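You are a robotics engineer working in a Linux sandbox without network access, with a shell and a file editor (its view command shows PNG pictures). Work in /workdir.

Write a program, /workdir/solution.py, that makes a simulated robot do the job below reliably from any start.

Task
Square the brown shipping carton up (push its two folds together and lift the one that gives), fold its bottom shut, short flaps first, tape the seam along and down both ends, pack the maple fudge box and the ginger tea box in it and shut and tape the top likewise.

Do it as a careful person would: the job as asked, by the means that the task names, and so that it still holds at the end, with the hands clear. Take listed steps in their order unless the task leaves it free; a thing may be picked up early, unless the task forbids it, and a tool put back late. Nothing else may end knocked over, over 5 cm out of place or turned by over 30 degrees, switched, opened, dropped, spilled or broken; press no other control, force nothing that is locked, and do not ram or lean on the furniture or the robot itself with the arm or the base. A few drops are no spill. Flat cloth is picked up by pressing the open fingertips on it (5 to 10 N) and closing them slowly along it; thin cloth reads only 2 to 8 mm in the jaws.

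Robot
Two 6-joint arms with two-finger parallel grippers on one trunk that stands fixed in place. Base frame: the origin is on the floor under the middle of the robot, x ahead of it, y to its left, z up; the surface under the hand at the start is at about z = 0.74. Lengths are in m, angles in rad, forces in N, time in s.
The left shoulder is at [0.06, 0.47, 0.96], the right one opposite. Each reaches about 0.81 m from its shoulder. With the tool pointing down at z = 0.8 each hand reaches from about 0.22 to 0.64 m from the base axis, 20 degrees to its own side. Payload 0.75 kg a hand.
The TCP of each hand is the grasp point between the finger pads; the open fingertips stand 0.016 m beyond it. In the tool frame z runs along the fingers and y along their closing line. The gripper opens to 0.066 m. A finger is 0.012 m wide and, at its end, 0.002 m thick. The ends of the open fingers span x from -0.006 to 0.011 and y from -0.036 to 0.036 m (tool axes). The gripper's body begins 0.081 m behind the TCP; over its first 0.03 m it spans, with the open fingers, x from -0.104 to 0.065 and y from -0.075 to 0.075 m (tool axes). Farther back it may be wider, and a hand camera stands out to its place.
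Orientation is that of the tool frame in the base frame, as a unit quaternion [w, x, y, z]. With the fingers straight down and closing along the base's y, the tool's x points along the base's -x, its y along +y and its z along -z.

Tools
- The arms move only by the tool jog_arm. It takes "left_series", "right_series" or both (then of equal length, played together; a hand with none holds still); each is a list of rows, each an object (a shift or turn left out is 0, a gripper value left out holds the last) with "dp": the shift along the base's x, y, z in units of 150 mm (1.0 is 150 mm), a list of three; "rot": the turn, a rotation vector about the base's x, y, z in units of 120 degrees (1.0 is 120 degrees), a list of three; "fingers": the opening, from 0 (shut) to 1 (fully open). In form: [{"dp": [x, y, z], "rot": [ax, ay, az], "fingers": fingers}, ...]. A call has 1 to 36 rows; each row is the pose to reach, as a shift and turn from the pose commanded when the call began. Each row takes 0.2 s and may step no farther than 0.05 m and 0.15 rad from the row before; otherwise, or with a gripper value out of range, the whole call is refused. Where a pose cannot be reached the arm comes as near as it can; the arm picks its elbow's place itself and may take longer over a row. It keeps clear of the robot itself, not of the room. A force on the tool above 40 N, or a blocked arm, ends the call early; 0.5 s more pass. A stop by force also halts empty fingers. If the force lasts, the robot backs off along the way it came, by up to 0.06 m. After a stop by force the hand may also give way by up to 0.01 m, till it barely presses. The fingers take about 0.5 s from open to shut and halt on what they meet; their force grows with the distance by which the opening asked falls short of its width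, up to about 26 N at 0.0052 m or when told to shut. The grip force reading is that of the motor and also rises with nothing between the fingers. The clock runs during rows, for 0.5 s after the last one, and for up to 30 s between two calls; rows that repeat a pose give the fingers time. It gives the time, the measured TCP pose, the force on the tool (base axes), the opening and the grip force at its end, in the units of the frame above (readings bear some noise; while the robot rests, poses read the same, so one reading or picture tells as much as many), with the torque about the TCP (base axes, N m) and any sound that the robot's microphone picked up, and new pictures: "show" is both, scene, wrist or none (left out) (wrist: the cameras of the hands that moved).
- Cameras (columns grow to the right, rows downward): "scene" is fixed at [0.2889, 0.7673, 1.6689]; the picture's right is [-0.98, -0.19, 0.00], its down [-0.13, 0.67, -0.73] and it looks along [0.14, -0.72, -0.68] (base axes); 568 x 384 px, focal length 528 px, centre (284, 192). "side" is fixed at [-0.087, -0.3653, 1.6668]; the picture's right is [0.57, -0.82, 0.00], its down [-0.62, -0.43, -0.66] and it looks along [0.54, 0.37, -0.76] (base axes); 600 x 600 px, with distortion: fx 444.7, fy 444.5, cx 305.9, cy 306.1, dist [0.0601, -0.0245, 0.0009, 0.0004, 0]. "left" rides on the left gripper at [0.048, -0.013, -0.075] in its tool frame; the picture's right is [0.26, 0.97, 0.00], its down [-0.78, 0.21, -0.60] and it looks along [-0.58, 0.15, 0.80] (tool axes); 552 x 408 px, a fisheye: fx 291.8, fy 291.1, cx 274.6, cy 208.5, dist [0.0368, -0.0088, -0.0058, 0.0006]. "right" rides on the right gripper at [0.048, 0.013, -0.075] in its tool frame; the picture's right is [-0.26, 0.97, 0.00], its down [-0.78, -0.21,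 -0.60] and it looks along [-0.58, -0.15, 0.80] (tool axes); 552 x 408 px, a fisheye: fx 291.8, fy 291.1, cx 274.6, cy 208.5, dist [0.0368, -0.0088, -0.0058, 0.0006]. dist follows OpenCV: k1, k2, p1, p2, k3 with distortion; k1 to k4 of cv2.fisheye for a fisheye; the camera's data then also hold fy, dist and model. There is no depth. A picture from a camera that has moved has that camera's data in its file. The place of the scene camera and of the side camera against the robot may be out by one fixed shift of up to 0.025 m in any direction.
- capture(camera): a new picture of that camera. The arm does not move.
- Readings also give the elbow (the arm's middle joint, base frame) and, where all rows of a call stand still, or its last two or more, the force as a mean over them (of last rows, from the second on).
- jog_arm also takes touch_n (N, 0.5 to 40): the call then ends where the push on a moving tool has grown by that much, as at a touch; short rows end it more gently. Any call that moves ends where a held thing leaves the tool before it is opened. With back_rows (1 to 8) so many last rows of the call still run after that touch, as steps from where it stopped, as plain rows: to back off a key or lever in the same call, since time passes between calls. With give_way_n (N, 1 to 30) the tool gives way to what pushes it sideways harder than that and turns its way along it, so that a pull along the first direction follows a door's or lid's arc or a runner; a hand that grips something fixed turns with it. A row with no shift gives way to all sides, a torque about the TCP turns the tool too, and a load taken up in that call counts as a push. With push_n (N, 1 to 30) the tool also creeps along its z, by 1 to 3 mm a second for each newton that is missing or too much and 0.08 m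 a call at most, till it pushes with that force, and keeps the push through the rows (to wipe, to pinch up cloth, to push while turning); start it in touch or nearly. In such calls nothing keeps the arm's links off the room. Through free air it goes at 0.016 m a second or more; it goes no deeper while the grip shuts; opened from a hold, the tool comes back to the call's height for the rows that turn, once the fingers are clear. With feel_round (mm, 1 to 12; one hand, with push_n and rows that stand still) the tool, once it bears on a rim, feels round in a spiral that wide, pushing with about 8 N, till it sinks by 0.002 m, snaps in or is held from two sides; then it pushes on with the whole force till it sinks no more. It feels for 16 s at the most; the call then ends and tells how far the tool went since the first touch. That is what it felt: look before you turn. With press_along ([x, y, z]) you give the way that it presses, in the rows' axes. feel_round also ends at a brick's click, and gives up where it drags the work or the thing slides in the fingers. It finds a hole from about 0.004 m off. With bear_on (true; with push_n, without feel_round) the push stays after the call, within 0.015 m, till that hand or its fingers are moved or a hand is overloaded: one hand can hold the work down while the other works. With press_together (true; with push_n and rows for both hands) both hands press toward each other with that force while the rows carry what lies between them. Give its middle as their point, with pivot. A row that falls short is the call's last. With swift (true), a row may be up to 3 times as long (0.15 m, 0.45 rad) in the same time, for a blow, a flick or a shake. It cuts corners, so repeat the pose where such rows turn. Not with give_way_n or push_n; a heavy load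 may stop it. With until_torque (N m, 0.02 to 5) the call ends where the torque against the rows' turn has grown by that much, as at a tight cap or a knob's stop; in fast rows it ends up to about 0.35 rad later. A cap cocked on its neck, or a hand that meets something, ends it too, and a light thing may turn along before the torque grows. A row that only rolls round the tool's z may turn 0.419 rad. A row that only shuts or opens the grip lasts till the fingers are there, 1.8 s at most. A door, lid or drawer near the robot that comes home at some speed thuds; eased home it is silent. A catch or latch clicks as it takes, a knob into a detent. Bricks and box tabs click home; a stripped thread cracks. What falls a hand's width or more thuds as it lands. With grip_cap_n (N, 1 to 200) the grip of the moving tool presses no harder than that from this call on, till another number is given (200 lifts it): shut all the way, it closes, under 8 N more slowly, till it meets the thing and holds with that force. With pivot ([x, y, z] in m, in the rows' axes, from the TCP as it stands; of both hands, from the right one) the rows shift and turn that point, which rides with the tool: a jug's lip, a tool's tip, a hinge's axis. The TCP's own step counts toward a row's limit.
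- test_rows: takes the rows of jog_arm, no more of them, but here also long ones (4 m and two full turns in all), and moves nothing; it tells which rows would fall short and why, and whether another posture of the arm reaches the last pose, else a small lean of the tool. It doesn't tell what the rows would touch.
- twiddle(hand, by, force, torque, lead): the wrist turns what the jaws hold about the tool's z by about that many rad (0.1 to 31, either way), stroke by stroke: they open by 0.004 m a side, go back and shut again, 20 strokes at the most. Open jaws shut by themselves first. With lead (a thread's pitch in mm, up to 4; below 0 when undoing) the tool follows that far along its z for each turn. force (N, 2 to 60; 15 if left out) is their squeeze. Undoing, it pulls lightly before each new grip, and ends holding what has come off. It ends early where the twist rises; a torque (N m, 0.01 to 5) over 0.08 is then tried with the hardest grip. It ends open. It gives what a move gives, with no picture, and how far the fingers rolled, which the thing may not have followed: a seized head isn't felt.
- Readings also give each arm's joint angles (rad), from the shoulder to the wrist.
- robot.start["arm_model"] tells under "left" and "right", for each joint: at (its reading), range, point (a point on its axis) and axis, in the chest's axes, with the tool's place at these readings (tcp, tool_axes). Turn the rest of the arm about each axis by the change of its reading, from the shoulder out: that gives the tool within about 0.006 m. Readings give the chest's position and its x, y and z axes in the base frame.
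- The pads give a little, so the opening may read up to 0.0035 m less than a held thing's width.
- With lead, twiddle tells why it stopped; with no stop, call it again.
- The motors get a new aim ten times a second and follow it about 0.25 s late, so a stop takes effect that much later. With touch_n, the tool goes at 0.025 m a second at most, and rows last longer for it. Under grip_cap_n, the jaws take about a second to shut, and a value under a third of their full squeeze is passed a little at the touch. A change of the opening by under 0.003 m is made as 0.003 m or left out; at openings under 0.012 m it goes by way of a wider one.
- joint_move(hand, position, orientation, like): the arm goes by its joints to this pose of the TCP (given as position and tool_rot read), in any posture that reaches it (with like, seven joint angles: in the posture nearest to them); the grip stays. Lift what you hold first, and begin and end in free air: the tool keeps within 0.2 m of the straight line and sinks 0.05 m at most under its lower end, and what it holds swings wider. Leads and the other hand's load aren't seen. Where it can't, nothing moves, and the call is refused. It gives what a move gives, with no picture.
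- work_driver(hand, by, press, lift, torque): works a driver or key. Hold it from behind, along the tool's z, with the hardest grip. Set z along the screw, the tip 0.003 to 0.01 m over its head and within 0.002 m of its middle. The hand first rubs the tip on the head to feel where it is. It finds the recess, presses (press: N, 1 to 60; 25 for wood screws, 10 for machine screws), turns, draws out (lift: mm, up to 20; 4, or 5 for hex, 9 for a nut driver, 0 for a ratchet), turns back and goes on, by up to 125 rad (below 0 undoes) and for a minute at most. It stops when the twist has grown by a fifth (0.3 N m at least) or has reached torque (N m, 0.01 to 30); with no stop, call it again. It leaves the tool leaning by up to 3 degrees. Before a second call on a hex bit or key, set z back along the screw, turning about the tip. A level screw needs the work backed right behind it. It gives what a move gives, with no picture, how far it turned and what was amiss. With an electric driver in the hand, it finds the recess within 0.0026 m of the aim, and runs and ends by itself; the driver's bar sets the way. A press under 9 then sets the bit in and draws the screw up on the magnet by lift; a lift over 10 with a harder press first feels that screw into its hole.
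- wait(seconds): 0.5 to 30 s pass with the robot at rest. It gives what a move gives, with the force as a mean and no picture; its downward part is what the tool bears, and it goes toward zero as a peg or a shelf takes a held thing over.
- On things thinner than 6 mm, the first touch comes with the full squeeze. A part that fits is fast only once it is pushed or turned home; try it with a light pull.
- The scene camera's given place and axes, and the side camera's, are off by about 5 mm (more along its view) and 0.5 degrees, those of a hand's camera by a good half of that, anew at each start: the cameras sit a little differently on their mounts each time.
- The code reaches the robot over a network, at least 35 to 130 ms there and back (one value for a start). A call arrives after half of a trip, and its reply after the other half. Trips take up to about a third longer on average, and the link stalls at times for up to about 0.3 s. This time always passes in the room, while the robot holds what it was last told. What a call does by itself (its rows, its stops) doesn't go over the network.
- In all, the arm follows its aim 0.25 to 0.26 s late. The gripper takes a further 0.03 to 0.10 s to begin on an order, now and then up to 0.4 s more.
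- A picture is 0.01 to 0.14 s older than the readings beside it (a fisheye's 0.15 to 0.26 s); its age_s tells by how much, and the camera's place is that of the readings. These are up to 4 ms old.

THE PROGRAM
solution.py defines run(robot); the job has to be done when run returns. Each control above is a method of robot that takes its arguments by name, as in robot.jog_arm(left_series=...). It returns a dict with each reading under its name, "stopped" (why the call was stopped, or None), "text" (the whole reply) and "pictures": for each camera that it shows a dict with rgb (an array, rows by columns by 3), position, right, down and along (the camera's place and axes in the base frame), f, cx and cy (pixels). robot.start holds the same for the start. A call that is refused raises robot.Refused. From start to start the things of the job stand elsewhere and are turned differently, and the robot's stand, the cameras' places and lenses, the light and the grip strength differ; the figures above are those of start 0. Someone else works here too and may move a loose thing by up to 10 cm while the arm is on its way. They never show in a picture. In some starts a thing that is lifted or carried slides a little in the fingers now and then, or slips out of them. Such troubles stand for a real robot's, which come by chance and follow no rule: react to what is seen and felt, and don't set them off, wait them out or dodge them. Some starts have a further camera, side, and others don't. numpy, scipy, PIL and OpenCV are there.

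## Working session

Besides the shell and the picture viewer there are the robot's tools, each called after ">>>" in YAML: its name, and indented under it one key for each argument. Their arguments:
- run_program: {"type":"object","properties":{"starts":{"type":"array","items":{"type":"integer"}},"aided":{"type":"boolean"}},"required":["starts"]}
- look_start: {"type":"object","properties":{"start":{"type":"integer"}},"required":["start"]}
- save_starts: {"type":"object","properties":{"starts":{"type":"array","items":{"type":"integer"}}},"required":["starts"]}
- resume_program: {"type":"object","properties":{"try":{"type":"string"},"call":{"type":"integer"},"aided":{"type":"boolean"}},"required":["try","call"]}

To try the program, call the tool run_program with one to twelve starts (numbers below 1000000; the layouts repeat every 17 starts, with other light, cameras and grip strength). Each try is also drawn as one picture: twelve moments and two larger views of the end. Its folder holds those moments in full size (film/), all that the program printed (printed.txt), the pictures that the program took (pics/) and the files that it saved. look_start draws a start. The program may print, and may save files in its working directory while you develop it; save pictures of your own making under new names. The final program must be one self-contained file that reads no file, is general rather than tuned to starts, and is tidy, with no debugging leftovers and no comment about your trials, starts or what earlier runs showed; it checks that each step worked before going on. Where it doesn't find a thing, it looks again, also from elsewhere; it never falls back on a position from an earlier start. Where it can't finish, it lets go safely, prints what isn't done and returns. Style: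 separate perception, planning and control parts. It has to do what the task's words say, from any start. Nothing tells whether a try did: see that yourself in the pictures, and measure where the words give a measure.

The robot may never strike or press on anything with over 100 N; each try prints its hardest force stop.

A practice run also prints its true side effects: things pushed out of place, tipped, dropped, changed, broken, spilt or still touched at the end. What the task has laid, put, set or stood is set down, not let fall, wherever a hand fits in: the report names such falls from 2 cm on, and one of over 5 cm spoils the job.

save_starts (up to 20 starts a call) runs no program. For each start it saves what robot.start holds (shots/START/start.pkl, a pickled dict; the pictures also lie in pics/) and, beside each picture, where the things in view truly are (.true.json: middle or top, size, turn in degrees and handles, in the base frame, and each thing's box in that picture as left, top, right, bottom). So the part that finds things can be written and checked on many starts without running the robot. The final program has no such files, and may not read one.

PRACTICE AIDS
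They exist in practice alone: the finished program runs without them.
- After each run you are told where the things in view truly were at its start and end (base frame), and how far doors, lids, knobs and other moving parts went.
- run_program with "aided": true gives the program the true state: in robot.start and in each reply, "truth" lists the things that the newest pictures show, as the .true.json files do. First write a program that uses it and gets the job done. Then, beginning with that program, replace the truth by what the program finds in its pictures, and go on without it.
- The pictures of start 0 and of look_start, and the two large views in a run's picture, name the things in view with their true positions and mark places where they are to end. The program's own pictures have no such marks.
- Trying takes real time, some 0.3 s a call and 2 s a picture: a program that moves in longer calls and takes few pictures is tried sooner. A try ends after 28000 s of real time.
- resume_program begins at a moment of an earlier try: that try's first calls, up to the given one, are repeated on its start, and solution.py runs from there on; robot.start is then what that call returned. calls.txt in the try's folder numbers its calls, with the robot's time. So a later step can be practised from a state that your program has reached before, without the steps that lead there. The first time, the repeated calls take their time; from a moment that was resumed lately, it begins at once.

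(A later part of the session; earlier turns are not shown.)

```bash
cd /workdir; cat src/e_ctl.py src/z_dev.py; cat dev/b.sh dev/sum.sh
```

```text
# =====================================================================================
# Control: following plans with soft, lagging arms
# =====================================================================================

JOINT_STIFFNESS = vec(65, 190, 220, 70, 150, 15)
GENTLE_GRIP, FULL_GRIP = 10, 200


class Setback(Exception):
    """A step did not come out as planned."""


def require(condition, complaint):
    if not condition:
        raise Setback(complaint)


class Arm:
    """One arm's readings and calibration, and the commands that bring its soft joints to a pose."""

    def __init__(self, hand, reply):
        self.hand, self.calibration = hand, Calibration(hand)
        self.trim, self.travel, self.load = ZERO, np.zeros(6), np.zeros(6)
        self.read(reply)
        self.restart()

    def read(self, reply):
        w, x, y, z = reply[self.hand + '_tool_rot']
        self.reading = Way(vec(*reply[self.hand + '_position']), Rotation.from_quat([x, y, z, w]).as_matrix())
        self.q = inverse(self.hand, self.reading, np.delete(reply[self.hand + '_joint angles'], 2))
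        self.gap = reply[self.hand + '_finger_gap']

    def restart(self):
        """Go on from where the arm has got to."""
        self.command, self.aim, self.q_aim = self.reading, self.pose, self.q + self.calibration.joints
        self.load = np.zeros(6)

    @property
    def pose(self):
        return self.calibration.pose(self.q)

    def _give(self):
        """How far the joints stay from their command, from friction, weight and the expected load."""
        q = self.q_aim
        fore = rot_y(q[1] + q[2])
        twist = fore @ rot_z(SENSE[self.hand] * q[3])
        tool = HAND * (twist @ rot_y(q[4]))[:, 2]
        moment = np.cross(tool, -Z)
        upper, lower = (rot_y(q[1]) @ UPPER_ARM)[0], FOREARM * fore[0, 2]
        droop = vec(0, 0, 0, 65 * moment @ fore[:, 2], 22 * moment @ twist[:, 1], 0)
        rising = vec(-1.2, 4.5, 2, -3, -4, -2.5)
        falling = vec(1.2, 70 * upper + 66 * lower + 27 * tool[0], 55 * lower + 4 * tool[0], 3, 4, 2.5)
        friction = (rising + falling + self.travel * (rising - falling)) / 2
        return (droop + friction) / 1000 + jacobian(self.hand, q).T @ self.load / JOINT_STIFFNESS

    def order(self, way, near=None):
        """The pose to command so that the tool arrives at `way`."""
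        q = inverse(self.hand, self.calibration.on_arm(way.shifted(self.trim)), self.q_aim if near is None else near)
        self.travel = np.clip(self.travel + (q - self.q_aim) / 0.002, -1, 1)
        self.q_aim, self.aim = q, way
        return forward(self.hand, q - self.calibration.joints - self._give()).opened(way.grip)

    def steps_to(self, way, leg):
        change = 0 if way.load is None else norm(way.load[:3] - self.load[:3]) / 2.01
        return int(np.ceil(max(1, change, self.aim.distance(way, leg.step, leg.turn))))

    def rows_to(self, way, count):
        start, load = self.aim, self.load
        end_load = load if way.load is None else np.pad(way.load, (0, 6 - len(way.load)))
        rows = []
        for t in np.arange(1, count + 1) / count:
            self.load = load + t * (end_load - load)
            rows.append(self.order(start.toward(way, t)))
        return rows


class Rig:
    """Both arms and their cameras."""

    def __init__(self, robot):
        self.robot = robot
        self.arms = {hand: Arm(hand, robot.start) for hand in SHOULDER}
        self.left, self.right = self.arms['left'], self.arms['right']

    def call(self, tool, **arguments):
        try:
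            reply = getattr(self.robot, tool)(**arguments)
        except self.robot.Refused as refusal:
            raise Setback(f'the robot refused a move ({refusal})') from refusal
        if 'left_position' in reply:
            for arm in self.arms.values():
                arm.read(reply)
        return reply

    def _jog(self, arms, rows, **options):
        """Send rows, each a commanded pose per arm, in as many calls as it takes; returns the replies' text."""
        fine, last = [], [arm.command for arm in arms]
        for row in rows:
            count = int(max(a.distance(b, 0.048, 0.145) for a, b in zip(last, row))) + 1
            fine += [[a.toward(b, (i + 1) / count) for a, b in zip(last, row)] for i in range(count)]
            last = row
        text = ''
        while fine:
            series = {arm.hand + '_series': [] for arm in arms}
            for count, row in enumerate(fine[:36], 1):
                for arm, way in zip(arms, row):
                    entry = dict(dp=((way.p - arm.command.p) / 0.15).tolist(),
                                 rot=(rotvec(way.R @ arm.command.R.T) / rad(120)).tolist())
                    series[arm.hand + '_series'].append(entry if way.grip is None else dict(entry, fingers=float(way.grip)))
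                if any(arm.command.distance(way, np.inf, 2.0) > 1 for arm, way in zip(arms, row)):
                    break
            reply = self.call('jog_arm', **series, **options)
            fine, text = fine[count:], text + reply['text'] + '\n'
            for arm, way in zip(arms, row):
                arm.command = way
            if reply['stopped'] or 'out of reach' in reply['text']:
                for arm in arms:
                    arm.restart()
                raise Setback(f"a move ended early ({reply['stopped'] or 'out of reach'})")
        return text

    def follow(self, *legs, **options):
        text = ''
        for leg in legs:
            arms, paths = zip(*[(arm, path) for arm, path in zip((self.left, self.right), leg) if path])
            rows = []
            for i in range(max(map(len, paths))):
                ways = [path[min(i, len(path) - 1)] for path in paths]
                count = max(arm.steps_to(way, leg) for arm, way in zip(arms, ways))
                rows += zip(*[arm.rows_to(way, count) for arm, way in zip(arms, ways)])
            text += self._jog(arms, rows, **options)
            for _ in range(leg.settle):
                self._settle(arms)
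        return text

    def _settle(self, arms):
        astray = [arm for arm in arms if norm(arm.aim.p - arm.pose.p) > 0.0015]
        for arm in astray:
            arm.trim = np.clip(arm.trim + 0.8 * (arm.aim.p - arm.pose.p), -0.015, 0.015)
        if astray:
            self._jog(astray, [[arm.order(arm.aim) for arm in astray]])

    def skim(self, hand):
        """Raise a fingertip that has stuck on the table until it slides on to its aim."""
        arm = self.arms[hand]
        for _ in range(3):
            if norm((arm.aim.p - arm.pose.p)[:2]) > 0.01:
                arm.trim = arm.trim + 0.0015 * Z
                self._jog([arm], [[arm.command.shifted(0.0015 * Z)]])

    def rise(self, *hands):
        """Lift the hands straight out of the work."""
        ways = {hand: raised(hand, self.arms[hand].aim) for hand in hands}
        ways = {hand: [way] for hand, way in ways.items() if way.p[2] > self.arms[hand].aim.p[2] + 0.055}
        if ways:
            self.follow(Leg(**ways, step=0.035))

    def withdraw(self, hand):
        """Loosen the fingers, draw them back from whatever they touch and lift the hand."""
        arm = self.arms[hand]
        loose = arm.pose.opened(min(1, (arm.gap + 0.02) / OPENING)).loaded()
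        self.follow(Leg(**{hand: [loose] * 4 + [loose.backed(0.04)]}, step=0.012), grip_cap_n=FULL_GRIP)
        self.rise(hand)

    def swing_to(self, hand, path):
        """Go by the joints to the path's first pose, in the posture that suits the whole path."""
        arm = self.arms[hand]
        if arm.aim.distance(path[0], 0.002, 0.01) < 1 and len(path) == 1:
            return
        self.rise(hand)
        q = posture(hand, path, arm.q)[0]
        arm.trim, arm.load = ZERO, np.zeros(6)
        command = arm.order(path[0].opened(None), q)
        x, y, z, w = Rotation.from_matrix(command.R).as_quat().tolist()
        try:
            reply = self.call('joint_move', hand=hand, position=command.p.tolist(), orientation=[w, x, y, z],
                              like=np.insert(q - arm.calibration.joints, 2, 0).tolist())
            if reply['stopped']:
                raise Setback(f"a move ended early ({reply['stopped']})")
        except Setback:
            arm.restart()
            raise
        arm.command = command

    def enter(self, plan, *later):
        """Come down from above to the plan's `hover` leg, in postures that suit the later plans too."""
        for hand in SHOULDER:
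            if getattr(plan['hover'], hand):
                path = [way for each in (plan, *later) for leg in each.values() for way in getattr(leg, hand)]
                self.swing_to(hand, [raised(hand, path[0])] + path)
        self.follow(plan['hover'])

    def look(self, *hands):
        self.call('wait', seconds=0.5)
        return [View(self.call('capture', camera=hand)['pictures'][hand], self.arms[hand]) for hand in hands]

    def look_from(self, **poses):
        self.rise(*poses)
        for hand, way in poses.items():
            self.swing_to(hand, [way])
        shut = {hand: [way] * 3 for hand, way in poses.items() if self.arms[hand].gap < 0.064}
        if shut:
            self.follow(Leg(**shut))
        return self.look(*poses)


# ---------------- practice harness (not part of the final program) ----------------
import pickle, time, sys, traceback, copy
_log=open('log.txt','w')
def say(*a): _log.write(' '.join(map(str,a))+'\n'); _log.flush()
ii=lambda v:'('+','.join(str(int(round(x))) for x in v)+')'
mm=lambda v:ii(1000*np.asarray(v))
class Spy:
    def __init__(s,r): s.__dict__.update(r=r,n=0,T={},fresh=set(),t=0,start=r.start,Refused=r.Refused,pics=open('views.pkl','wb'),npic=0,job=None)
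    def __getattr__(s,k):
        def g(**kw):
            r=getattr(s.r,k)(**kw); s.n+=1; s.t=r.get('time',s.t)
            if k in('jog_arm','joint_move'): s.fresh=set()
            for t in r.get('truth') or []: nm=t['name'].replace('brown shipping carton ',''); s.T[nm]=t; s.fresh.add(nm)
            if k=='capture' and kw['camera'] in SHOULDER:
                h=kw['camera']; p=dict(r['pictures'][h]); p['rgb']=cv2.imencode('.png',p['rgb'])[1]
                pickle.dump((s.n,h,(lambda a:(tuple(a.reading),a.q,a.gap))(s.job.rig.arms[h]),p,s.job.rig.arms[h].calibration.values,dict(s.T)),s.pics); s.pics.flush()
            ex=[l for l in r['text'].split('\n') if not l.startswith(('left_','right_','chest','time','right joints','left joints','stops so far'))]
            if ex and k!='capture': say('    !',s.n,' | '.join(ex)[:160])
            s.last=r; return r
        return g
def plain(o):
    if isinstance(o,Place): return ('P',tuple(o))
    if isinstance(o,Way): return ('W',tuple(o))
    if isinstance(o,Block): return ('B',tuple(o))
    if isinstance(o,Form): return ('F',tuple(o))
    for k in('FLAT','TRAY','FUDGE','TEA','GUN','LEAFLET'):
        if o is globals()[k]: return ('G',k)
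    if isinstance(o,(Thing,Shape,Arm,Calibration)): return ('O',type(o).__name__,{k:plain(v) for k,v in o.__dict__.items()})
    if isinstance(o,(list,tuple)): return ('L',[plain(v) for v in o])
    return ('V',o)
def unplain(o):
    if o[0]=='O': x=object.__new__(globals()[o[1]]); x.__dict__.update({k:unplain(v) for k,v in o[2].items()}); return x
    return {'P':lambda v:Place(*v),'W':lambda v:Way(*v),'B':lambda v:Block(*v),'F':lambda v:Form(*v),'G':lambda v:globals()[v],'L':lambda v:[unplain(i) for i in v],'V':lambda v:v}[o[0]](o[1])
def cstate(S):
    T=S.T
    try:
        o=(vec(*T['front bottom flap']['pivot'])+T['front top flap']['pivot'])/2; u=vec(*T['back wall']['pivot'])-T['left wall']['pivot']; f=lambda k:T[k]['now'] if k in T else -99
        old=sum(k not in S.fresh for k in('front bottom flap','front top flap','back wall','left wall'))
        S.prev,last=S.__dict__.get('cur'),None; S.cur='C%s az%.0f w%d b%s t%s%s'%(mm((o+T['back wall']['centre'])/2),azimuth(u),f('left wall'),*[ii([f(k+e) for k in('left','right','front','back')]) for e in(' bottom flap',' top flap')],'?' if old>2 else ''); return '' if S.cur.strip('?')==(S.prev or '').strip('?') else S.cur.replace('(0,0,0,0)','')
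    except KeyError: return ''
def spy_on(S):
    names={}; G=globals()
    def named(f):
        def g(*a):
            r=f(*a)
            for p in(r if isinstance(r,tuple) else [r]):
                for k,l in p.items(): names[id(l)]=(k,l)
            return r
        return g
    for k in [k for k in G if k.startswith('plan_')]: G[k]=named(G[k])
    fo=Rig.follow
    def follow(self,*legs,**kw):
        t=''
        for l in legs:
            nm=S.leg=names.get(id(l),('',))[0]
            try: t+=fo(self,l,**kw)
            finally:
                if nm:
                    if nm in SNAP: S.capture(camera='scene'); S.capture(camera='side') if 'side' in S.start['pictures'] else 0
                    g=S.T.get('red tape gun'); a=self.right; sl=''
                    if g and 'red tape gun' in S.fresh and 'right' in S.job.put_down and a.gap>.018:
                        Gm=a.pose.R@GUN_GRASP.R.T; sl='slip'+mm(Gm.T@(vec(*g['centre'])-a.pose.p)+GUN_GRASP.p)+mm(GUN_GRASP.p-S.job.grasp.p)+'%.1f'%deg(rotvec(S.job.seat.R@GUN_GRASP.R.T)[1])
                    if nm!='hover': say('   ',S.n,nm,*['%s%sg%.1f'%(a.hand[0],mm(a.pose.p-a.aim.p),1e3*a.gap) for a,p in zip((self.left,self.right),l) if p],cstate(S),sl)
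        return t
    jg=Rig._jog; jf=open('joints.pkl','wb')
    def jog(self,arms,rows,**kw):
        k=dict(f.split(':') for f in FINE).get(S.__dict__.get('leg',''))
        if k and len(rows)>int(k):
            t=''
            for i in range(0,len(rows),int(k)):
                t+=jog(self,arms,rows[i:i+int(k)],**kw); say('      .',S.n,i,*['%s%s e%sg%.1f'%(a.hand[0],mm(a.pose.p+a.pose.R@TIP),mm(a.reading.p-a.command.p),1e3*a.gap) for a in arms],cstate(S))
                if S.leg in SNAP: S.capture(camera='scene')
            return t
        t=jg(self,arms,rows,**kw)
        for a in arms: pickle.dump((S.n,S.__dict__.get('leg',''),a.hand,inverse(a.hand,a.command,a.q),a.q,a.travel,a.load,a._give(),a.gap,a.trim,len(rows)),jf)
        jf.flush(); return t
    Rig._jog=jog; Rig.follow=follow; lo=locate; po=posture; ag=agreement; rf=refine
    def loc(views,shape,guess,span,turn):
        s=lo(views,shape,guess,span,turn)
        S.seen.append((s,span))
        if shape.colour=='white': told(s,span)
        return s
    S.seen=[]; fi=Job.find
    def find(self,*a):
        S.seen=[]
        try: return fi(self,*a)
        finally: S.seen and told(*max(S.seen,key=lambda x:x[0].score))
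    Job.find=find
    def told(s,span):
        shape=s.shape; say('  see','w%d'%shape.form.wall if shape.form else '',S.n,shape.colour,span,mm(s.place[:2]),'%.1f s%.2f'%(s.place.yaw,s.score),cstate(S) if shape.colour=='brown' else [(mm(t['centre'][:2]),t['yaw']) for k,t in S.T.items() if dict(green='tray',red='gun',orange='fudge',purple='tea box',white='leaf')[shape.colour] in k])
        return s
    def pos(hand,path,near):
        q,m=po(hand,path,near); r=max(reach(hand,w) for w in path)
        if m<.05 or r>.595: say('  posture',hand,ii(deg(q)),'margin %.2f reach %.3f'%(m,r))
        return q,m
    def ref(views,shape,place):
        p=rf(views,shape,place)
        if sys._getframe(1).f_code.co_name=='still_there': say('   approach',S.n,mm(p.p-place.p)[:-3]+')','%.1f'%(p.yaw-place.yaw),ii([100*ag(v,shape,p) for v in views]))
        return p
    def meas(f):
        def g(views,seen,**a):
            s=f(views,seen,**a); say('   meas',mm(s.place[:2]),'%.1f s%.2f w%d'%(s.place.yaw,s.score,s.shape.form.wall),ii(s.shape.form.flaps)); return s
        return g
    tc=tape_cover
    def tcov(*a): r=tc(*a); r and say('   cover %.2f'%r); return r
    def prn(t): say('SETBACK',S.n,t); S.capture(camera='scene')
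    G.update(measure_walls=meas(measure_walls),measure_flaps=meas(measure_flaps),tape_cover=tcov,print=prn)
    G.update(locate=loc,posture=pos,refine=ref)
def run(robot):
    S=Spy(robot); spy_on(S); job=S.job=Job(S); first=0; out=open('state.pkl','wb')
    if RESUME:
        f=open('/workdir/runs/%s/state.pkl'%RESUME[0],'rb')
        while S.n<RESUME[1]: S.n,first,st,arms,S.T=pickle.load(f)
        job.__dict__.update({k:unplain(v) for k,v in st.items()})
        for h in arms: job.rig.arms[h].__dict__.update(unplain(arms[h]).__dict__); job.rig.arms[h].read(robot.start)
    for i,(name,step) in list(enumerate(job.steps()))[first:]:
        pickle.dump((S.n,i,{k:plain(v) for k,v in job.__dict__.items() if k!='rig'},{h:plain(a) for h,a in job.rig.arms.items()},S.T),out); out.flush()
        say('STEP',i,name,'call',S.n,'t %.0f cpu %.0f'%(S.t,time.process_time()))
        if i>LAST: break
        try:
            if not job.attempt(name,step): say('FAIL'); break
        except Exception as e: say('FAIL',traceback.format_exc()[-700:]); S.capture(camera='scene'); break
        if i==0:
            for a in job.rig.arms.values(): say('  cal',ii(10*deg(a.calibration.joints)),mm(a.calibration.values[6:]))
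    say('END t %.0f'%S.t)
#!/bin/bash
# b.sh LAST [try call] : practice build (env SNAP="leg leg" = legs after which fixed cameras are captured)
cd /workdir/src; R=None; [ -n "$2" ] && R="('$2',$3)"
( cat [a-f]_*.py z_dev.py; echo "ATTEMPTS=${ATT:-3}; LAST=$1; RESUME=$R; SNAP='$SNAP'.split(); FINE='$FINE'.split()" ) > ../solution.py; python3 -m py_compile ../solution.py && echo built $(date +%T)
#!/bin/bash
# sum.sh [tail lines] [regex of lines to keep] : short digest of each try of the last run
cd /workdir/runs; p=$(ls -d */ | tail -1 | cut -d_ -f1); date +%T
for d in ${p}_*; do echo "== $d $(grep STEP $d/log.txt | tail -1)"; grep -E "${2:-posture|stopped|thud|out of reach|SETBACK}" $d/log.txt | cut -c1-170; if grep -q FAIL $d/log.txt; then echo ..; tail -${1:-6} $d/log.txt | sed 's/ b(90,90,90,90)//' | cut -c1-170; fi; done
```

```bash
cd /workdir; cat src/a_geo.py src/b_see.py
```

```text
"""Erect a flat shipping carton, tape its bottom, pack two boxes in it and tape its top.

Parts: geometry, perception (edge models fitted to the hand cameras' pictures),
planning (waypoints from what was seen), control (soft-arm motion) and the job itself.
Lengths are in m and forces in N; angles are in degrees, except joints and rotation vectors.
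"""
import re
from collections import namedtuple
from contextlib import suppress

import cv2
import numpy as np
from numpy import degrees as deg, radians as rad
from numpy.linalg import norm
from scipy.optimize import least_squares
from scipy.spatial.transform import Rotation

# =====================================================================================
# Geometry
# =====================================================================================

X, Y, Z = np.eye(3)
ZERO = np.zeros(3)


def vec(*values):
    return np.array(values, float)


def unit(v):
    return np.asarray(v, float) / norm(v)


def between(angle, u, v):
    """The direction `angle` degrees from u toward v."""
    return u * np.cos(rad(angle)) + v * np.sin(rad(angle))


def heading(angle):
    return between(angle, X, Y)


def azimuth(v):
    return deg(np.arctan2(v[1], v[0]))


def wrap(angle, period=360.0):
    return (angle + period / 2) % period - period / 2


def rot(v):
    return Rotation.from_rotvec(v).as_matrix()


def rotvec(R):
    return Rotation.from_matrix(R).as_rotvec()


def rot_y(a):
    c, s = np.cos(a), np.sin(a)
    return np.array([[c, 0, s], [0, 1, 0], [-s, 0, c]])


def rot_z(a):
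    c, s = np.cos(a), np.sin(a)
    return np.array([[c, -s, 0], [s, c, 0], [0, 0, 1]])


def frame(z, x):
    """Axes with the given z and with x as near as possible to the given one."""
    z = unit(z)
    x = unit(x - z * (x @ z))
    return np.c_[x, np.cross(z, x), z]


class Way(namedtuple('Way', 'p R grip load', defaults=(None, None))):
    """A tool pose, with the opening (0..1) and the load expected on the tool; None keeps the last."""

    def shifted(self, d):
        return self._replace(p=self.p + d)

    def turned(self, about, axis, angle):
        Q = rot(axis * rad(angle))
        return self._replace(p=about + Q @ (self.p - about), R=Q @ self.R)

    def backed(self, distance):
        return self.shifted(-distance * self.R[:, 2])

    def opened(self, grip):
        return self._replace(grip=grip)

    def loaded(self, load=ZERO):
        return self._replace(load=load)

    def toward(self, other, t):
        R = rot(t * rotvec(other.R @ self.R.T)) @ self.R
        return other._replace(p=self.p + t * (other.p - self.p), R=R)

    def distance(self, other, step, turn):
        """How many steps of that length or turn lie between the poses."""
        return max(norm(other.p - self.p) / step, norm(rotvec(other.R @ self.R.T)) / turn)


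class Place(namedtuple('Place', 'x y yaw')):
    """Where a thing stands on the table; u is its own x axis and v its y axis."""

    @property
    def p(self):
        return vec(self.x, self.y, TABLE)

    @property
    def R(self):
        return rot_z(rad(self.yaw))

    @property
    def u(self):
        return heading(self.yaw)

    @property
    def v(self):
        return heading(self.yaw + 90)

    def at(self, x, y, z=0.0):
        return self.p + self.R @ vec(x, y, z)

    def world(self, points):
        return points @ self.R.T + self.p

    def local(self, points):
        return (points - self.p) @ self.R

    def moved(self, x, y, turn=0.0):
        """The place reached by a shift along its own axes and a turn."""
        return Place(*self.at(x, y)[:2], self.yaw + turn)

    def toward(self, other, t):
        return Place(*(np.array(self) + t * (np.array(other) - self)))

    def near(self, other, distance, angle):
        return norm(self.p - other.p) < distance and abs(wrap(self.yaw - other.yaw)) < angle


TABLE = 0.74
SHOULDER = {'left': vec(0.06, 0.47, 0.96), 'right': vec(0.06, -0.47, 0.96)}
SENSE = {'left': -1, 'right': 1}
UPPER_ARM, FOREARM, HAND, OPENING = vec(0.06, 0, 0.3), 0.3, 0.1997, 0.066
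Q_MIN = vec(-3.05, -1.81, 0.04, -3.05, -1.83, -3.05)
Q_MAX = vec(3.05, 1.22, 3.1, 3.05, 2.19, 3.05)


def forward(hand, q):
    s = SENSE[hand]
    base, fore = rot_z(s * q[0]), rot_y(q[1] + q[2])
    R = base @ fore @ rot_z(s * q[3]) @ rot_y(q[4]) @ rot_z(s * q[5])
    wrist = base @ (rot_y(q[1]) @ UPPER_ARM + FOREARM * fore[:, 2])
    return Way(SHOULDER[hand] + wrist + HAND * R[:, 2], R)


def reach(hand, way):
    return norm(way.backed(HAND).p - SHOULDER[hand])


def flip_wrist(q):
    return vec(*q[:3], wrap(q[3] + np.pi, 2 * np.pi), -q[4], wrap(q[5] + np.pi, 2 * np.pi))


def inverse(hand, way, near=None):
    s = SENSE[hand]
    wrist = way.backed(HAND).p - SHOULDER[hand]
    upper = norm(UPPER_ARM)
    d = min(norm(wrist), upper + FOREARM - 0.001)
    swing = np.arctan2(wrist[1], wrist[0])
    elbow = np.arccos((d * d - upper ** 2 - FOREARM ** 2) / (2 * upper * FOREARM))
    lean = (np.arctan2(norm(wrist[:2]), wrist[2])
            - np.arctan2(FOREARM * np.sin(elbow), upper + FOREARM * np.cos(elbow)))
    crank = np.arctan2(UPPER_ARM[0], UPPER_ARM[2])
    M = (rot_z(swing) @ rot_y(lean + elbow)).T @ way.R
    q = vec(s * swing, lean - crank, elbow + crank, s * np.arctan2(M[1, 2], M[0, 2]),
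            np.arccos(np.clip(M[2, 2], -1, 1)), s * np.arctan2(M[2, 1], -M[2, 0]))
    return q if near is None else min(q, flip_wrist(q), key=lambda c: norm(c - near))


def jacobian(hand, q):
    s = SENSE[hand]
    base = rot_z(s * q[0])
    fore = base @ rot_y(q[1] + q[2])
    twist = fore @ rot_z(s * q[3])
    z = (twist @ rot_y(q[4]))[:, 2]
    elbow = base @ rot_y(q[1]) @ UPPER_ARM
    wrist = elbow + FOREARM * fore[:, 2]
    axes = np.array([s * Z, base[:, 1], base[:, 1], s * fore[:, 2], twist[:, 1], s * z])
    levers = wrist + HAND * z - np.array([ZERO, ZERO, elbow, wrist, wrist, wrist])
    return np.c_[np.cross(axes, levers), axes].T


def posture(hand, path, near):
    """The joints to begin a path with, and the margin (rad) kept from limits and singularity."""
    options = []
    first = inverse(hand, path[0])
    for q in (first, flip_wrist(first)):
        joints = [q]
        for a, b in zip(path, path[1:]):
            for t in np.linspace(0, 1, int(a.distance(b, 0.02, 0.1)) + 2)[1:]:
                joints.append(inverse(hand, a.toward(b, t), joints[-1]))
        joints = np.array(joints)
        margin = min((joints - Q_MIN).min(), (Q_MAX - joints).min(), abs(joints[:, 4]).min() - 0.1)
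        if abs(np.diff(joints, axis=0)).max(initial=0) > 1:
            margin = -1
        options.append((q, margin))
    return max(options, key=lambda o: min(o[1], 0.25) - 0.01 * norm(o[0] - near))


# =====================================================================================
# Perception: pictures, edge models and their fitting
# =====================================================================================

Block = namedtuple('Block', 'centre half R', defaults=(np.eye(3),))
Edges = namedtuple('Edges', 'points tangents dark part')
Matches = namedtuple('Matches', 'points pixels normals weights')
Sighting = namedtuple('Sighting', 'score place shape')

STAND = Block(vec(-0.1, 0, 0.81), vec(0.305, 0.75, 0.02))
FINGER_RIM = np.array([(0.0202, 0.0235, -0.0385), (0.0090, 0.0002, 0.0160),
                       (-0.0012, 0.0000, 0.0160), (-0.0260, 0.0064, -0.0600)])
TIP = FINGER_RIM[1:3].mean(0)
KNUCKLE = np.array([(x, y, z) for x, z in ((0.018, -0.04), (0.025, -0.049), (0.025, -0.075)) for y in (0.005, 0.028)])
COLOURS = {  # hue range (degrees), least saturation, greatest saturation, least value
    'green': (75, 175, 0.12, 1.0, 0.1), 'purple': (245, 320, 0.15, 1.0, 0.1),
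    'orange': (10, 65, 0.08, 1.0, 0.3), 'red': (-25, 11, 0.25, 1.0, 0.25),
    'brown': (10, 48, 0.15, 0.8, 0.08), 'white': (0, 360, 0.0, 0.27, 0.2)}


def sample(image, pixels):
    """Bilinear values of an image at an array of pixel positions."""
    flat = pixels.reshape(-1, pixels.shape[-2], 2).astype(np.float32)
    values = cv2.remap(image, flat, None, cv2.INTER_LINEAR)
    return values.reshape(pixels.shape[:-1] + image.shape[2:])


def blur(image, sigma):
    return cv2.GaussianBlur(image, (0, 0), sigma)


def hidden(points, eye, blocks):
    """Which points have one of the blocks between them and the eye."""
    covered = np.zeros(len(points), bool)
    for block in blocks:
        start, ray = (points - block.centre) @ block.R, (eye - points) @ block.R + 1e-9
        a, b = (-block.half - start) / ray, (block.half - start) / ray
        covered |= np.minimum(a, b).max(1).clip(0.01) < np.maximum(a, b).min(1).clip(None, 1)
    return covered


class Calibration:
    """How one arm and its camera differ from what the robot reports of them."""

    SPREAD = np.r_[0.015, 0.005, 0.005, 0.04, 0.025, 0.045, np.repeat([0.002, 0.005, 0.003, 0.004], 3), 0.003]

    def __init__(self, hand, values=0 * SPREAD):
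        self.hand, self.values = hand, values
        self.joints, self.camera_shift, camera_turn, shift, turn, zoom = np.split(values, [6, 9, 12, 15, 18])
        self.camera_turn, self.turn, self.zoom = rot(camera_turn), rot(turn), 1 + float(zoom[0])
        self.shift = shift + SHOULDER[hand] - self.turn @ SHOULDER[hand]

    def pose(self, q):
        """The tool's true pose at these joint readings."""
        p, R = forward(self.hand, q + self.joints)[:2]
        return Way(self.shift + self.turn @ p, self.turn @ R)

    def on_arm(self, way):
        """A true pose as seen from the arm's slightly misplaced foot."""
        return way._replace(p=(way.p - self.shift) @ self.turn, R=self.turn.T @ way.R)


class View:
    """One picture of a hand camera; it follows later corrections of its arm's calibration."""

    def __init__(self, picture, arm):
        self.arm, self.q, self.gap = arm, arm.q, arm.gap
        p, R = arm.reading[:2]
        axes = Rotation.from_matrix(np.c_[picture['right'], picture['down'], picture['along']])
        self.mount = R.T @ (picture['position'] - p), R.T @ axes.as_matrix()
        self.focal = np.float32([picture['f'], picture.get('fy', picture['f'])])
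        self.middle = np.float32([picture['cx'], picture['cy']])
        self.lens = np.float32([*picture['dist'][::-1], 1])
        self.rgb = blur(np.float32(picture['rgb']), 0.8)
        self.tone = np.log(self.rgb + 25) * np.float32([0.85, 0.5, 0.2])
        self.hsv = cv2.cvtColor(self.rgb / 255, cv2.COLOR_RGB2HSV)
        self.free = self._beside_fingers()
        gx, gy = (cv2.Sobel(self.tone, -1, *order, scale=1 / 8) for order in ((1, 0), (0, 1)))
        xx, yy, xy = (gx * gx).sum(2), (gy * gy).sum(2), (gx * gy).sum(2)
        self.grain = np.dstack([yy - xx, -2 * xy]) * (self.free / (xx + yy + 0.025 ** 2))[..., None]

    def _pixels(self, local, zoom):
        radius = np.hypot(local[..., 0], local[..., 1]) + 1e-9
        angle = np.minimum(np.arctan2(radius, local[..., 2]), 1.5)
        scale = zoom * angle * np.polyval(self.lens, angle * angle) / radius
        return local[..., :2] * scale[..., None] * self.focal + self.middle

    def project_held(self, points, calibration=None):
        """The pixels of points given in the tool's axes."""
        c = calibration or self.arm.calibration
        return self._pixels((points - self.mount[0] - c.camera_shift) @ c.camera_turn @ self.mount[1], c.zoom)

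    def project_finger(self, points, side, calibration=None):
        return self.project_held((points + Y * self.gap / 2) * (1, side, 1), calibration)

    def _beside_fingers(self):
        free = np.pad(np.ones(np.subtract(self.rgb.shape[:2], 2), np.float32), 1)
        for side in (-1, 1):
            for corners in (FINGER_RIM, np.r_[KNUCKLE, FINGER_RIM[[0, 3]]]):
                hull = cv2.convexHull(np.int32(self.project_finger(corners, side)))
                cv2.fillConvexPoly(free, hull, 0)
                cv2.polylines(free, [hull], True, 0, 20)
        return cv2.erode(free, np.ones((5, 5)))

    def fingertip(self, side):
        """The pixel of a fingertip's middle, from the dark finger's outline; fingers open."""
        a, b, c, d = FINGER_RIM
        rim = np.r_[np.linspace(b + 0.3 * (a - b), b, 12), np.linspace(b, c, 12)[1:-1],
                    np.linspace(c, c + 0.25 * (d - c), 12)]
        pixels = self.project_finger(rim, side)
        outward = np.gradient(pixels, axis=0)[:, ::-1] * (-side, side)
        outward /= norm(outward, axis=1, keepdims=True)
        grey, shift = self.rgb.sum(2), np.zeros(2)
        for step in (1.0, 0.1):
            shifts = shift + step * np.mgrid[-25:26, -25:26].reshape(2, -1).T
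            line = pixels + shifts[:, None]
            contrast = sample(grey, line + 1.5 * outward) - sample(grey, line - 1.5 * outward)
            shift = shifts[contrast.sum(1).argmax()]
        return self.project_finger(TIP, side) + shift

    def camera(self, calibration=None):
        c = calibration or self.arm.calibration
        p, R = c.pose(self.q)[:2]
        return p + R @ (self.mount[0] + c.camera_shift), R @ c.camera_turn @ self.mount[1]

    def project(self, points, calibration=None):
        p, R = (a.astype(points.dtype) for a in self.camera(calibration))
        return self._pixels((points - p) @ R, (calibration or self.arm.calibration).zoom)

    def project_edges(self, points, tangents):
        pixels = self.project(points)
        along = self.project(points + 0.002 * tangents) - pixels
        return pixels, along / (np.hypot(along[..., :1], along[..., 1:]) + 1e-9)

    def coloured(self, name):
        low, high, dull, vivid, dim = COLOURS[name]
        hue, saturation, value = cv2.split(self.hsv)
        return self.free * (((hue - low) % 360 <= high - low) & (saturation >= dull)
                            & (saturation <= vivid) & (value >= dim))

    def match(self, edges, place, width):
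        """For each model edge point, the best picture edge within `width` pixels across it."""
        pixels, along = self.project_edges(place.world(edges.points), edges.tangents @ place.R.T)
        normals = along[:, ::-1] * (-1, 1)
        offsets = np.arange(-width, width + 0.1, 0.25)[:, None]
        line = pixels + offsets[..., None] * normals

        def tone(across):
            return sum(sample(self.tone, line + across * normals + k * along) for k in (-2, 0, 2)) / 3

        step = norm(tone(0.8) - tone(-0.8), axis=2)
        ridge = np.minimum(tone(-2.5).sum(2), tone(2.5).sum(2)) - tone(0).sum(2)
        strength = np.where(edges.dark, 2 * ridge, step).clip(0)
        peak = np.pad((strength[1:-1] >= strength[:-2]) & (strength[1:-1] > strength[2:]), ((1, 1), (0, 0)))
        quality = peak * strength ** 2 / (strength ** 2 + 0.06 ** 2) * (sample(self.free, line) > 0.99)
        best = (quality * (1 - 0.5 * (offsets / width) ** 2)).argmax(0), np.arange(len(pixels))
        return Matches(edges.points, line[best], normals, quality[best])

    def misfit(self, matches, place, calibration=None):
        pixels = self.project(place.world(matches.points), calibration)
        return ((pixels - matches.pixels) * matches.normals).sum(1)


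class Shape:
    """A thing in its own axes: solid blocks, marks (start, end, dark) and spots of its colour."""

    def __init__(self, colour, spots, blocks, marks=(), form=None):
        self.colour, self.spots, self.blocks, self.marks = colour, np.array(spots, float), blocks, marks
        self.form = form

    def _segments(self, eye):
        for part, (centre, half, R) in enumerate(self.blocks):
            seen_from = (eye - centre) @ R
            for i, j, k in ((0, 1, 2), (1, 2, 0), (2, 0, 1)):
                for sj, sk in ((1, 1), (1, -1), (-1, 1), (-1, -1)):
                    faces = int(sj * seen_from[j] > half[j]) + int(sk * seen_from[k] > half[k])
                    middle = centre + sj * half[j] * R[:, j] + sk * half[k] * R[:, k]
                    if faces == 1 or faces == 2 and min(half[j], half[k]) > 0.008:
                        yield middle - half[i] * R[:, i], middle + half[i] * R[:, i], False, part
        for start, end, dark in self.marks:
            yield vec(*start), vec(*end), dark, -1

    def edges(self, view, place, eye=None):
        """Points on the edges that show when the thing stands at `place`."""
        eye = view.camera()[0] if eye is None else eye
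        rows = []
        for start, end, dark, part in self._segments(place.local(eye)):
            count = int(norm(end - start) / 0.009)
            rows += [(start + (end - start) * (i + 0.5) / count, end - start, dark, part) for i in range(count)]
        points, tangents, dark, part = map(np.array, zip(*rows))
        shown = ~hidden(points, place.local(eye), self.blocks) & ~hidden(place.world(points), eye, [STAND])
        tangents = tangents / norm(tangents, axis=1, keepdims=True)
        return Edges(points[shown], tangents[shown], dark[shown], part[shown])


def robust(misfit, weights, scale):
    """Residuals whose squares sum to a weighted Cauchy loss."""
    return np.sign(misfit) * scale * np.sqrt(weights * np.log1p((misfit / scale) ** 2))


def support(view, edges, place):
    """For each edge point, how well the picture bears it out (0..1), and whether it is in sight."""
    matches = view.match(edges, place, 3)
    shown = sample(view.free, view.project(place.world(edges.points)))
    return matches.weights * np.exp(-(view.misfit(matches, place) / 2) ** 2), shown


def agreement(view, shape, place):
    """The share (0..1) of the model's edges that the picture bears out."""
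    borne, shown = support(view, shape.edges(view, place), place)
    return borne.sum() / max(shown.sum(), 0.6 * len(shown), 8)


def refine(views, shape, place):
    for width in (5, 3, 2):
        found = [view.match(shape.edges(view, place), place, width) for view in views]

        def residuals(x):
            return np.concatenate([robust(view.misfit(m, Place(*x)), m.weights, width / 3)
                                   for view, m in zip(views, found)] + [(x - place) * (50, 50, 0.2)])

        place = Place(*least_squares(residuals, place, x_scale=(0.002, 0.002, 1), max_nfev=8).x)
    return place


def candidates(view, shape, guess, span, turn):
    """The few places within span (m) and turn (degrees) of the guess that best suit the picture."""
    random = np.random.default_rng(0)
    edges = shape.edges(view, guess, guess.at(0, 0, 3) if turn > 50 else None)
    chosen = random.permutation(len(edges.points))[:90]
    colour, texture = view.coloured(shape.colour), blur(view.grain, 10)

    def turned(points, places):
        c, s = np.cos(rad(places[:, 2:])), np.sin(rad(places[:, 2:]))
        x, y, z = points.T
        return np.float32(np.stack([c * x - s * y, s * x + c * y, z + 0 * c], -1))

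    def placed(points, places):
        return turned(points, places) + np.float32(places * (1, 1, 0) + TABLE * Z)[:, None]

    def tint(places):
        pixels = view.project(placed(shape.spots, places))
        return sample(colour, pixels).mean(1) / sample(view.free, pixels).mean(1).clip(0.6)

    def outline(places, grain):
        pixels, along = view.project_edges(placed(edges.points[chosen], places),
                                           turned(edges.tangents[chosen], places))
        g, c, s = sample(grain, pixels), along[..., 0], along[..., 1]
        return ((g[..., 0] * (c * c - s * s) + g[..., 1] * 2 * c * s).mean(1)
                / sample(view.free, pixels).mean(1).clip(0.7))

    cell = vec(0.008, 0.008, deg(0.008 / norm(edges.points[:, :2], axis=1).mean()))
    extent = vec(span, span, turn)
    places = guess + random.uniform(-1, 1, (int(np.prod(2 * extent / cell).clip(2000, 60000)), 3)) * extent
    for sigma in (4.0, 2.5, 1.5):
        grain = blur(view.grain, sigma) - texture
        scores = np.concatenate([tint(part) * outline(part, grain)
                                 for part in np.array_split(places, len(places) // 2000 + 1)])
        ranked, kept = places[np.argsort(-scores)[:3000]], []
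        while len(ranked) and len(kept) < 6 * sigma - 5:
            kept.append(ranked[0])
            ranked = ranked[norm((ranked - ranked[0]) / cell, axis=1) > 1.2]
        places = np.repeat(kept, 200, 0) + random.normal(size=(200 * len(kept), 3)) * cell * sigma / 8
    return [Place(*place) for place in kept], tint(np.array(kept))


def fit(views, shape, place):
    place = refine(views, shape, place)
    return Sighting(np.mean([agreement(view, shape, place) for view in views]), place, shape)


def best(sightings):
    return max(sightings, key=lambda sighting: sighting.score)


def locate(views, shape, guess, span, turn):
    """The best place for the shape near a guess, and how well the pictures agree with it."""
    sightings = []
    for view in views:
        for place, tint in zip(*candidates(view, shape, guess, span, turn)):
            seen = fit(views, shape, place)
            sightings.append(seen._replace(score=seen.score * min(1.0, tint / 0.7)))
    return best(sightings)


def calibrate(arms, views, sightings):
    """Fit both arms' calibrations, and return the places of the things used.

    The views show the open fingertips; sightings are {shape: [(view, place), ...]} of things at rest."""
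    tips = [(own[0], side, np.median([view.fingertip(side) for view in own], 0))
            for own in ([view for view in views if view.arm is arm] for arm in arms) for side in (-1, 1)]
    shapes = list(sightings)
    rows = [(i, view, place) for i, shape in enumerate(shapes) for view, place in sightings[shape]]
    spread = np.tile(Calibration.SPREAD, len(arms))
    x = np.concatenate([arm.calibration.values for arm in arms]
                       + [np.median([place for _, place in sightings[shape]], 0) for shape in shapes])

    def split(x):
        values, places = x[:len(spread)].reshape(len(arms), -1), x[len(spread):].reshape(-1, 3)
        return {arm: Calibration(arm.hand, v) for arm, v in zip(arms, values)}, [Place(*place) for place in places]

    for width, scale in ((5, 30), (6, 2), (4, 1), (3, 0.7), (2, 0.7)):
        found = [view.match(shapes[i].edges(view, place), place, width) for i, view, place in rows]

        def residuals(x):
            fits, places = split(x)
            return np.concatenate(
                [robust(view.misfit(m, places[i], fits[view.arm]), m.weights, scale) / 3
                 for (i, view, _), m in zip(rows, found)]
                + [view.project_finger(TIP, side, fits[view.arm]) - pixel for view, side, pixel in tips]
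                + [x[:len(spread)] / spread])

        x = least_squares(residuals, x, x_scale='jac', max_nfev=8).x
        fits, places = split(x)
        for arm in arms:
            arm.calibration = fits[arm]
        rows = [(i, view, places[i]) for i, view, _ in rows]
    return dict(zip(shapes, places))
```

```bash
cd /workdir; cat src/c_things.py; ATT=5 dev/b.sh 12
```

```text
# ---- The things of the job, each in its own axes with z from the table up ----

# The carton's state: the angle between its walls and, once it stands, its middle's height and its flaps' angles.
Form = namedtuple('Form', 'wall height flaps', defaults=(None, (0, 0, 0, 0)))


def grid(xs, ys, z):
    return [(x, y, z) for x in xs for y in ys]


def flat_carton():
    """The folded carton about its middle, x from its left fold to its right one."""
    def top(x, y):
        return x - 0.185, y, min(0.0122, 0.007 + 0.035 * x)

    marks = [(top(0.15, a), top(0.15, b), True) for a, b in ((-0.118, -0.055), (-0.042, 0.042), (0.055, 0.118))]
    for side in (-1, 1):
        for start, end, crease, fold in ((0.008, 0.144, 0.047, 0.002), (0.156, 0.362, 0.0505, 0.368)):
            marks += [(top(start, side * crease), top(end, side * crease), True),
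                      (top(start, side * (crease + 0.0762)), top(end, side * (crease + 0.0762)), False),
                      (top(fold, side * 0.055), top(fold, side * 0.12), False)]
    return Shape('brown', grid((-0.15, -0.08, 0, 0.08, 0.15), (-0.09, 0, 0.09), 0.01), [], marks, Form(2))


def treat_box(size, colour):
    half = vec(*size) / 2
    spots = grid(np.linspace(-0.8, 0.8, 5) * half[0], (-0.6 * half[1], 0.6 * half[1]), size[2] + 0.004)
    return Shape(colour, spots, [Block(vec(0, 0, half[2] + 0.004), half)])


FLAT = flat_carton()
TRAY = Shape('green', grid((-0.092, 0.092), np.linspace(-0.12, 0.12, 5), 0.004)
             + grid((-0.04, 0.04), (-0.12, 0.12), 0.004), [Block(vec(0, 0, 0.0055), vec(0.105, 0.135, 0.0055))])
FUDGE = treat_box((0.135, 0.048, 0.072), 'orange')
TEA = treat_box((0.125, 0.052, 0.070), 'purple')


def polygon(corners):
    return [(a, b, False) for a, b in zip(corners, np.roll(corners, 1, 0))]


def ring(x, y, z, radius):
    angles = np.linspace(0, 360, int(radius / 0.0015), endpoint=False)
    return polygon([vec(x, y, z) + radius * heading(angle) for angle in angles])


def leaflet():
    """The leaning instruction sheet with its boldest drawings, about the middle of its foot."""
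    sheet = np.array([X, between(31, Z, Y)]) / 1000
    box = np.array([(5, 78), (36, 103), (97, 80), (97, 54), (69, 28), (6, 51)])
    outlines = ([(-215, -3), (215, -3), (215, 302), (-215, 302)], box, box - (104, 0),
                [(-199, 232), (-114, 200), (-114, 140), (-199, 173)], [(109, 30), (201, 30), (201, 91), (109, 91)])
    spots = [(x, s) for x in (-160, -60, 40, 140) for s in (12, 125, 262)]
    return Shape('white', spots @ sheet, [], [mark for corners in outlines for mark in polygon(corners @ sheet)])


LEAFLET = leaflet()
HANDLE = Block(vec(-0.0935, -0.017, 0.029), vec(0.06, 0.0105, 0.015))
GUN = Shape('red', grid((-0.14, -0.11, -0.08, -0.05), (-0.017,), 0.04) + grid((0.015, 0.05), (-0.01, 0.025), 0.054),
            [HANDLE], ring(0.0315, 0.0085, 0.053, 0.054) + ring(0.0315, 0.0085, 0.053, 0.038)
            + ring(0.138, -0.0515, 0.054, 0.012))

BOARD, FLAP = 0.0035, 0.0755
END, SIDE = 0.112, 0.0765                    # from the carton's middle to its short and long walls
END_RIM, SIDE_RIM = 0.047, 0.0505            # from its middle up to their flaps' creases
LID = SIDE_RIM + BOARD / 2                   # from its middle up to the shut top
ON_FLAPS, ON_BOTTOM = SIDE_RIM + FLAP, LID   # height of its middle when it stands so
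WALLS = ((-X, END, END_RIM, SIDE), (X, END, END_RIM, SIDE), (-Y, SIDE, SIDE_RIM, END), (Y, SIDE, SIDE_RIM, END))
OPEN, HELD, CREASED, SHUT = (0, 0, 0, 0), (90, 90, 0, 0), (87, 87, 42, 42), (90, 90, 90, 90)


def panel(edge, along, length, across, half_width):
    """A piece of board that extends from the middle of one of its edges."""
    return Block(edge + along * length / 2, vec(length / 2, half_width, 1e-4),
                 np.c_[along, across, np.cross(along, across)])


def lying_tube(angle):
    """The flat carton with its short walls raised to the given angle."""
    rise = between(angle, X, Z)
    foot = vec(-0.185, 0, BOARD / 2)
    top = foot + 2 * SIDE * rise
    blocks = [panel(corner, X, 2 * END, Y, ON_FLAPS) for corner in (foot, top)]
    blocks += [panel(corner, rise, 2 * SIDE, Y, END_RIM + FLAP) for corner in (foot, foot + 2 * END * X)]
    creases = [(top + (0.005, y, 0.002), top + (0.22, y, 0.002), True) for y in (-SIDE_RIM, SIDE_RIM)]
    return Shape('brown', top + grid((0.03, 0.11, 0.19), (-0.09, 0, 0.09), 0), blocks, creases, Form(angle))


def standing_carton(height, flaps, wall=90):
    """The carton with x along its seam; blocks 0-3 are the upper flaps, folded by the given angles."""
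    across = heading(wall)
    upper, walls = [], []
    for angle, (out, distance, rim, half) in zip(flaps, WALLS):
        foot = distance * (out[0] * X + out[1] * across)
        along = out[0] * across - out[1] * X
        flap = between(angle, Z, np.cross(Z, along))
        upper.append(panel(foot + (height + rim) * Z, flap, FLAP + BOARD / 2, along, half - 0.003))
        walls.append(panel(foot, Z, height + rim, along, half))
    spots = grid((-0.1, 0, 0.1), (-0.07, 0.07), height + LID)
    return Shape('brown', spots, upper + walls, form=Form(wall, height, flaps))


def taped_carton(height):
    top = height + LID
    box = Block(vec(0, 0, top / 2), vec(END + BOARD / 2, SIDE + BOARD / 2, top / 2))
    return Shape('brown', grid((-0.1, 0, 0.1), (-0.07, 0.07), top), [box], form=Form(90, height, SHUT))


def carton_shape(form):
    if form.height:
        return standing_carton(form.height, form.flaps, form.wall)
    return lying_tube(form.wall) if form.wall > 6 else FLAT


def measure_walls(views, seen):
    form = seen.shape.form
    return best(fit(views, carton_shape(form._replace(wall=form.wall + more)), seen.place) for more in range(-4, 5, 2))


def measure_flaps(views, seen, least=0):
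    """The sighting with the long flaps at the angles seen; one that does not show keeps the angle expected."""
    form, angles = seen.shape.form, np.arange(least, 91, 2)
    if tape_cover(views, seen.place, form.height):
        return fit(views, taped_carton(form.height), seen.place)

    def evidence(view, shape, flap):
        edges = shape.edges(view, seen.place)
        borne, shown = support(view, edges, seen.place)
        return (borne - 0.35 * shown)[edges.part == flap].sum()

    for i in (2, 3):
        forms = [form._replace(flaps=(*form.flaps[:i], angle, *form.flaps[i + 1:])) for angle in angles]
        scores = [sum(evidence(view, shape, i) for view in views) for shape in map(carton_shape, forms)]
        form = forms[np.argmax(scores + 2 * np.exp(-((angles - form.flaps[i]) / 10) ** 2))]
    return fit(views, carton_shape(form), seen.place)


def short_flap_down(view, place, height):
    """Whether the dark finger that holds the nearer short flap down shows above that flap."""
    lines = [grid([x], np.linspace(0, 0.04, 15), height + END_RIM + z) for x, z in ((-0.05, 0.018), (-0.1, 0))]
    finger, flap = sample(view.hsv, view.project(place.world(lines)))[..., 2]
    return finger.min() < 0.6 * np.median(flap)


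def tape_cover(views, place, height):
    """The share of a flat lid's seam with tape on both its sides; tape is more vivid than the board."""
    lid = np.reshape(grid(np.linspace(-0.095, 0.095, 20), (-0.055, -0.007, 0.007, 0.055), height + LID), (20, 4, 3))
    taped = []
    for view in views:
        pixels = view.project(place.world(lid))
        saturation = sample(view.hsv, pixels)[..., 1]
        bare = np.median(saturation[:, [0, 3]])
        taped.append(((saturation > bare + 0.1) & (sample(view.free, pixels) > 0))[:, 1:3].all(1))
    return np.any(taped, 0).mean() if np.all(taped, 0).mean() > 0.4 else 0.0


def red_outline(margin):
    """Points about the gun's middle that lie by this margin outside the edges of its red handle and hub."""
    sides = grid(np.linspace(-0.13, -0.075, 8), -0.0158 + (0.0106 + margin) * vec(-1, 1), 0.013)
    end = grid([-0.0345 + 2 * margin], np.linspace(-0.021, -0.013, 12), 0.014)
    hub = [vec(0.026, 0.0095, 0.025) + (0.038 + 2.5 * margin) * heading(angle) for angle in range(0, 360, 15)]
    return np.array(sides + end + hub)


def gun_seat(view, grasp):
    """The tool's pose in the held gun's axes, which may have slid and swivelled away from the planned grasp."""
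    red, green, blue = cv2.split(view.rgb)
    redness = ((red - 2 * green + blue) / (red + green + blue + 30)).clip(0, 0.16)
    random, slips = np.random.default_rng(0), np.zeros((1, 4))
    for margin, spread in ((0.003, 1), (0.002, 0.3), (0.001, 0.12), (0.0007, 0.05), (0.0007, 0.02)):
        slips = random.choice(slips, 3000) + random.normal(size=(3000, 4)) * spread * (0.015, 0, 0.01, 0.1)
        points, axes = grasp.p + slips[:, None, :3], Rotation.from_rotvec(slips[:, 3:] * Y).as_matrix() @ grasp.R
        inside, outside = (sample(redness, view.project_held((red_outline(m) - points) @ axes))
                           for m in (-margin, margin))
        slips = slips[np.argsort((outside - inside).mean(1) + 0.05 * abs(slips[:, 3]))[:30]]
    slip = slips.mean(0)
    return Way(grasp.p + slip[:3], rot_y(slip[3]) @ grasp.R)
built 23:55:50
```

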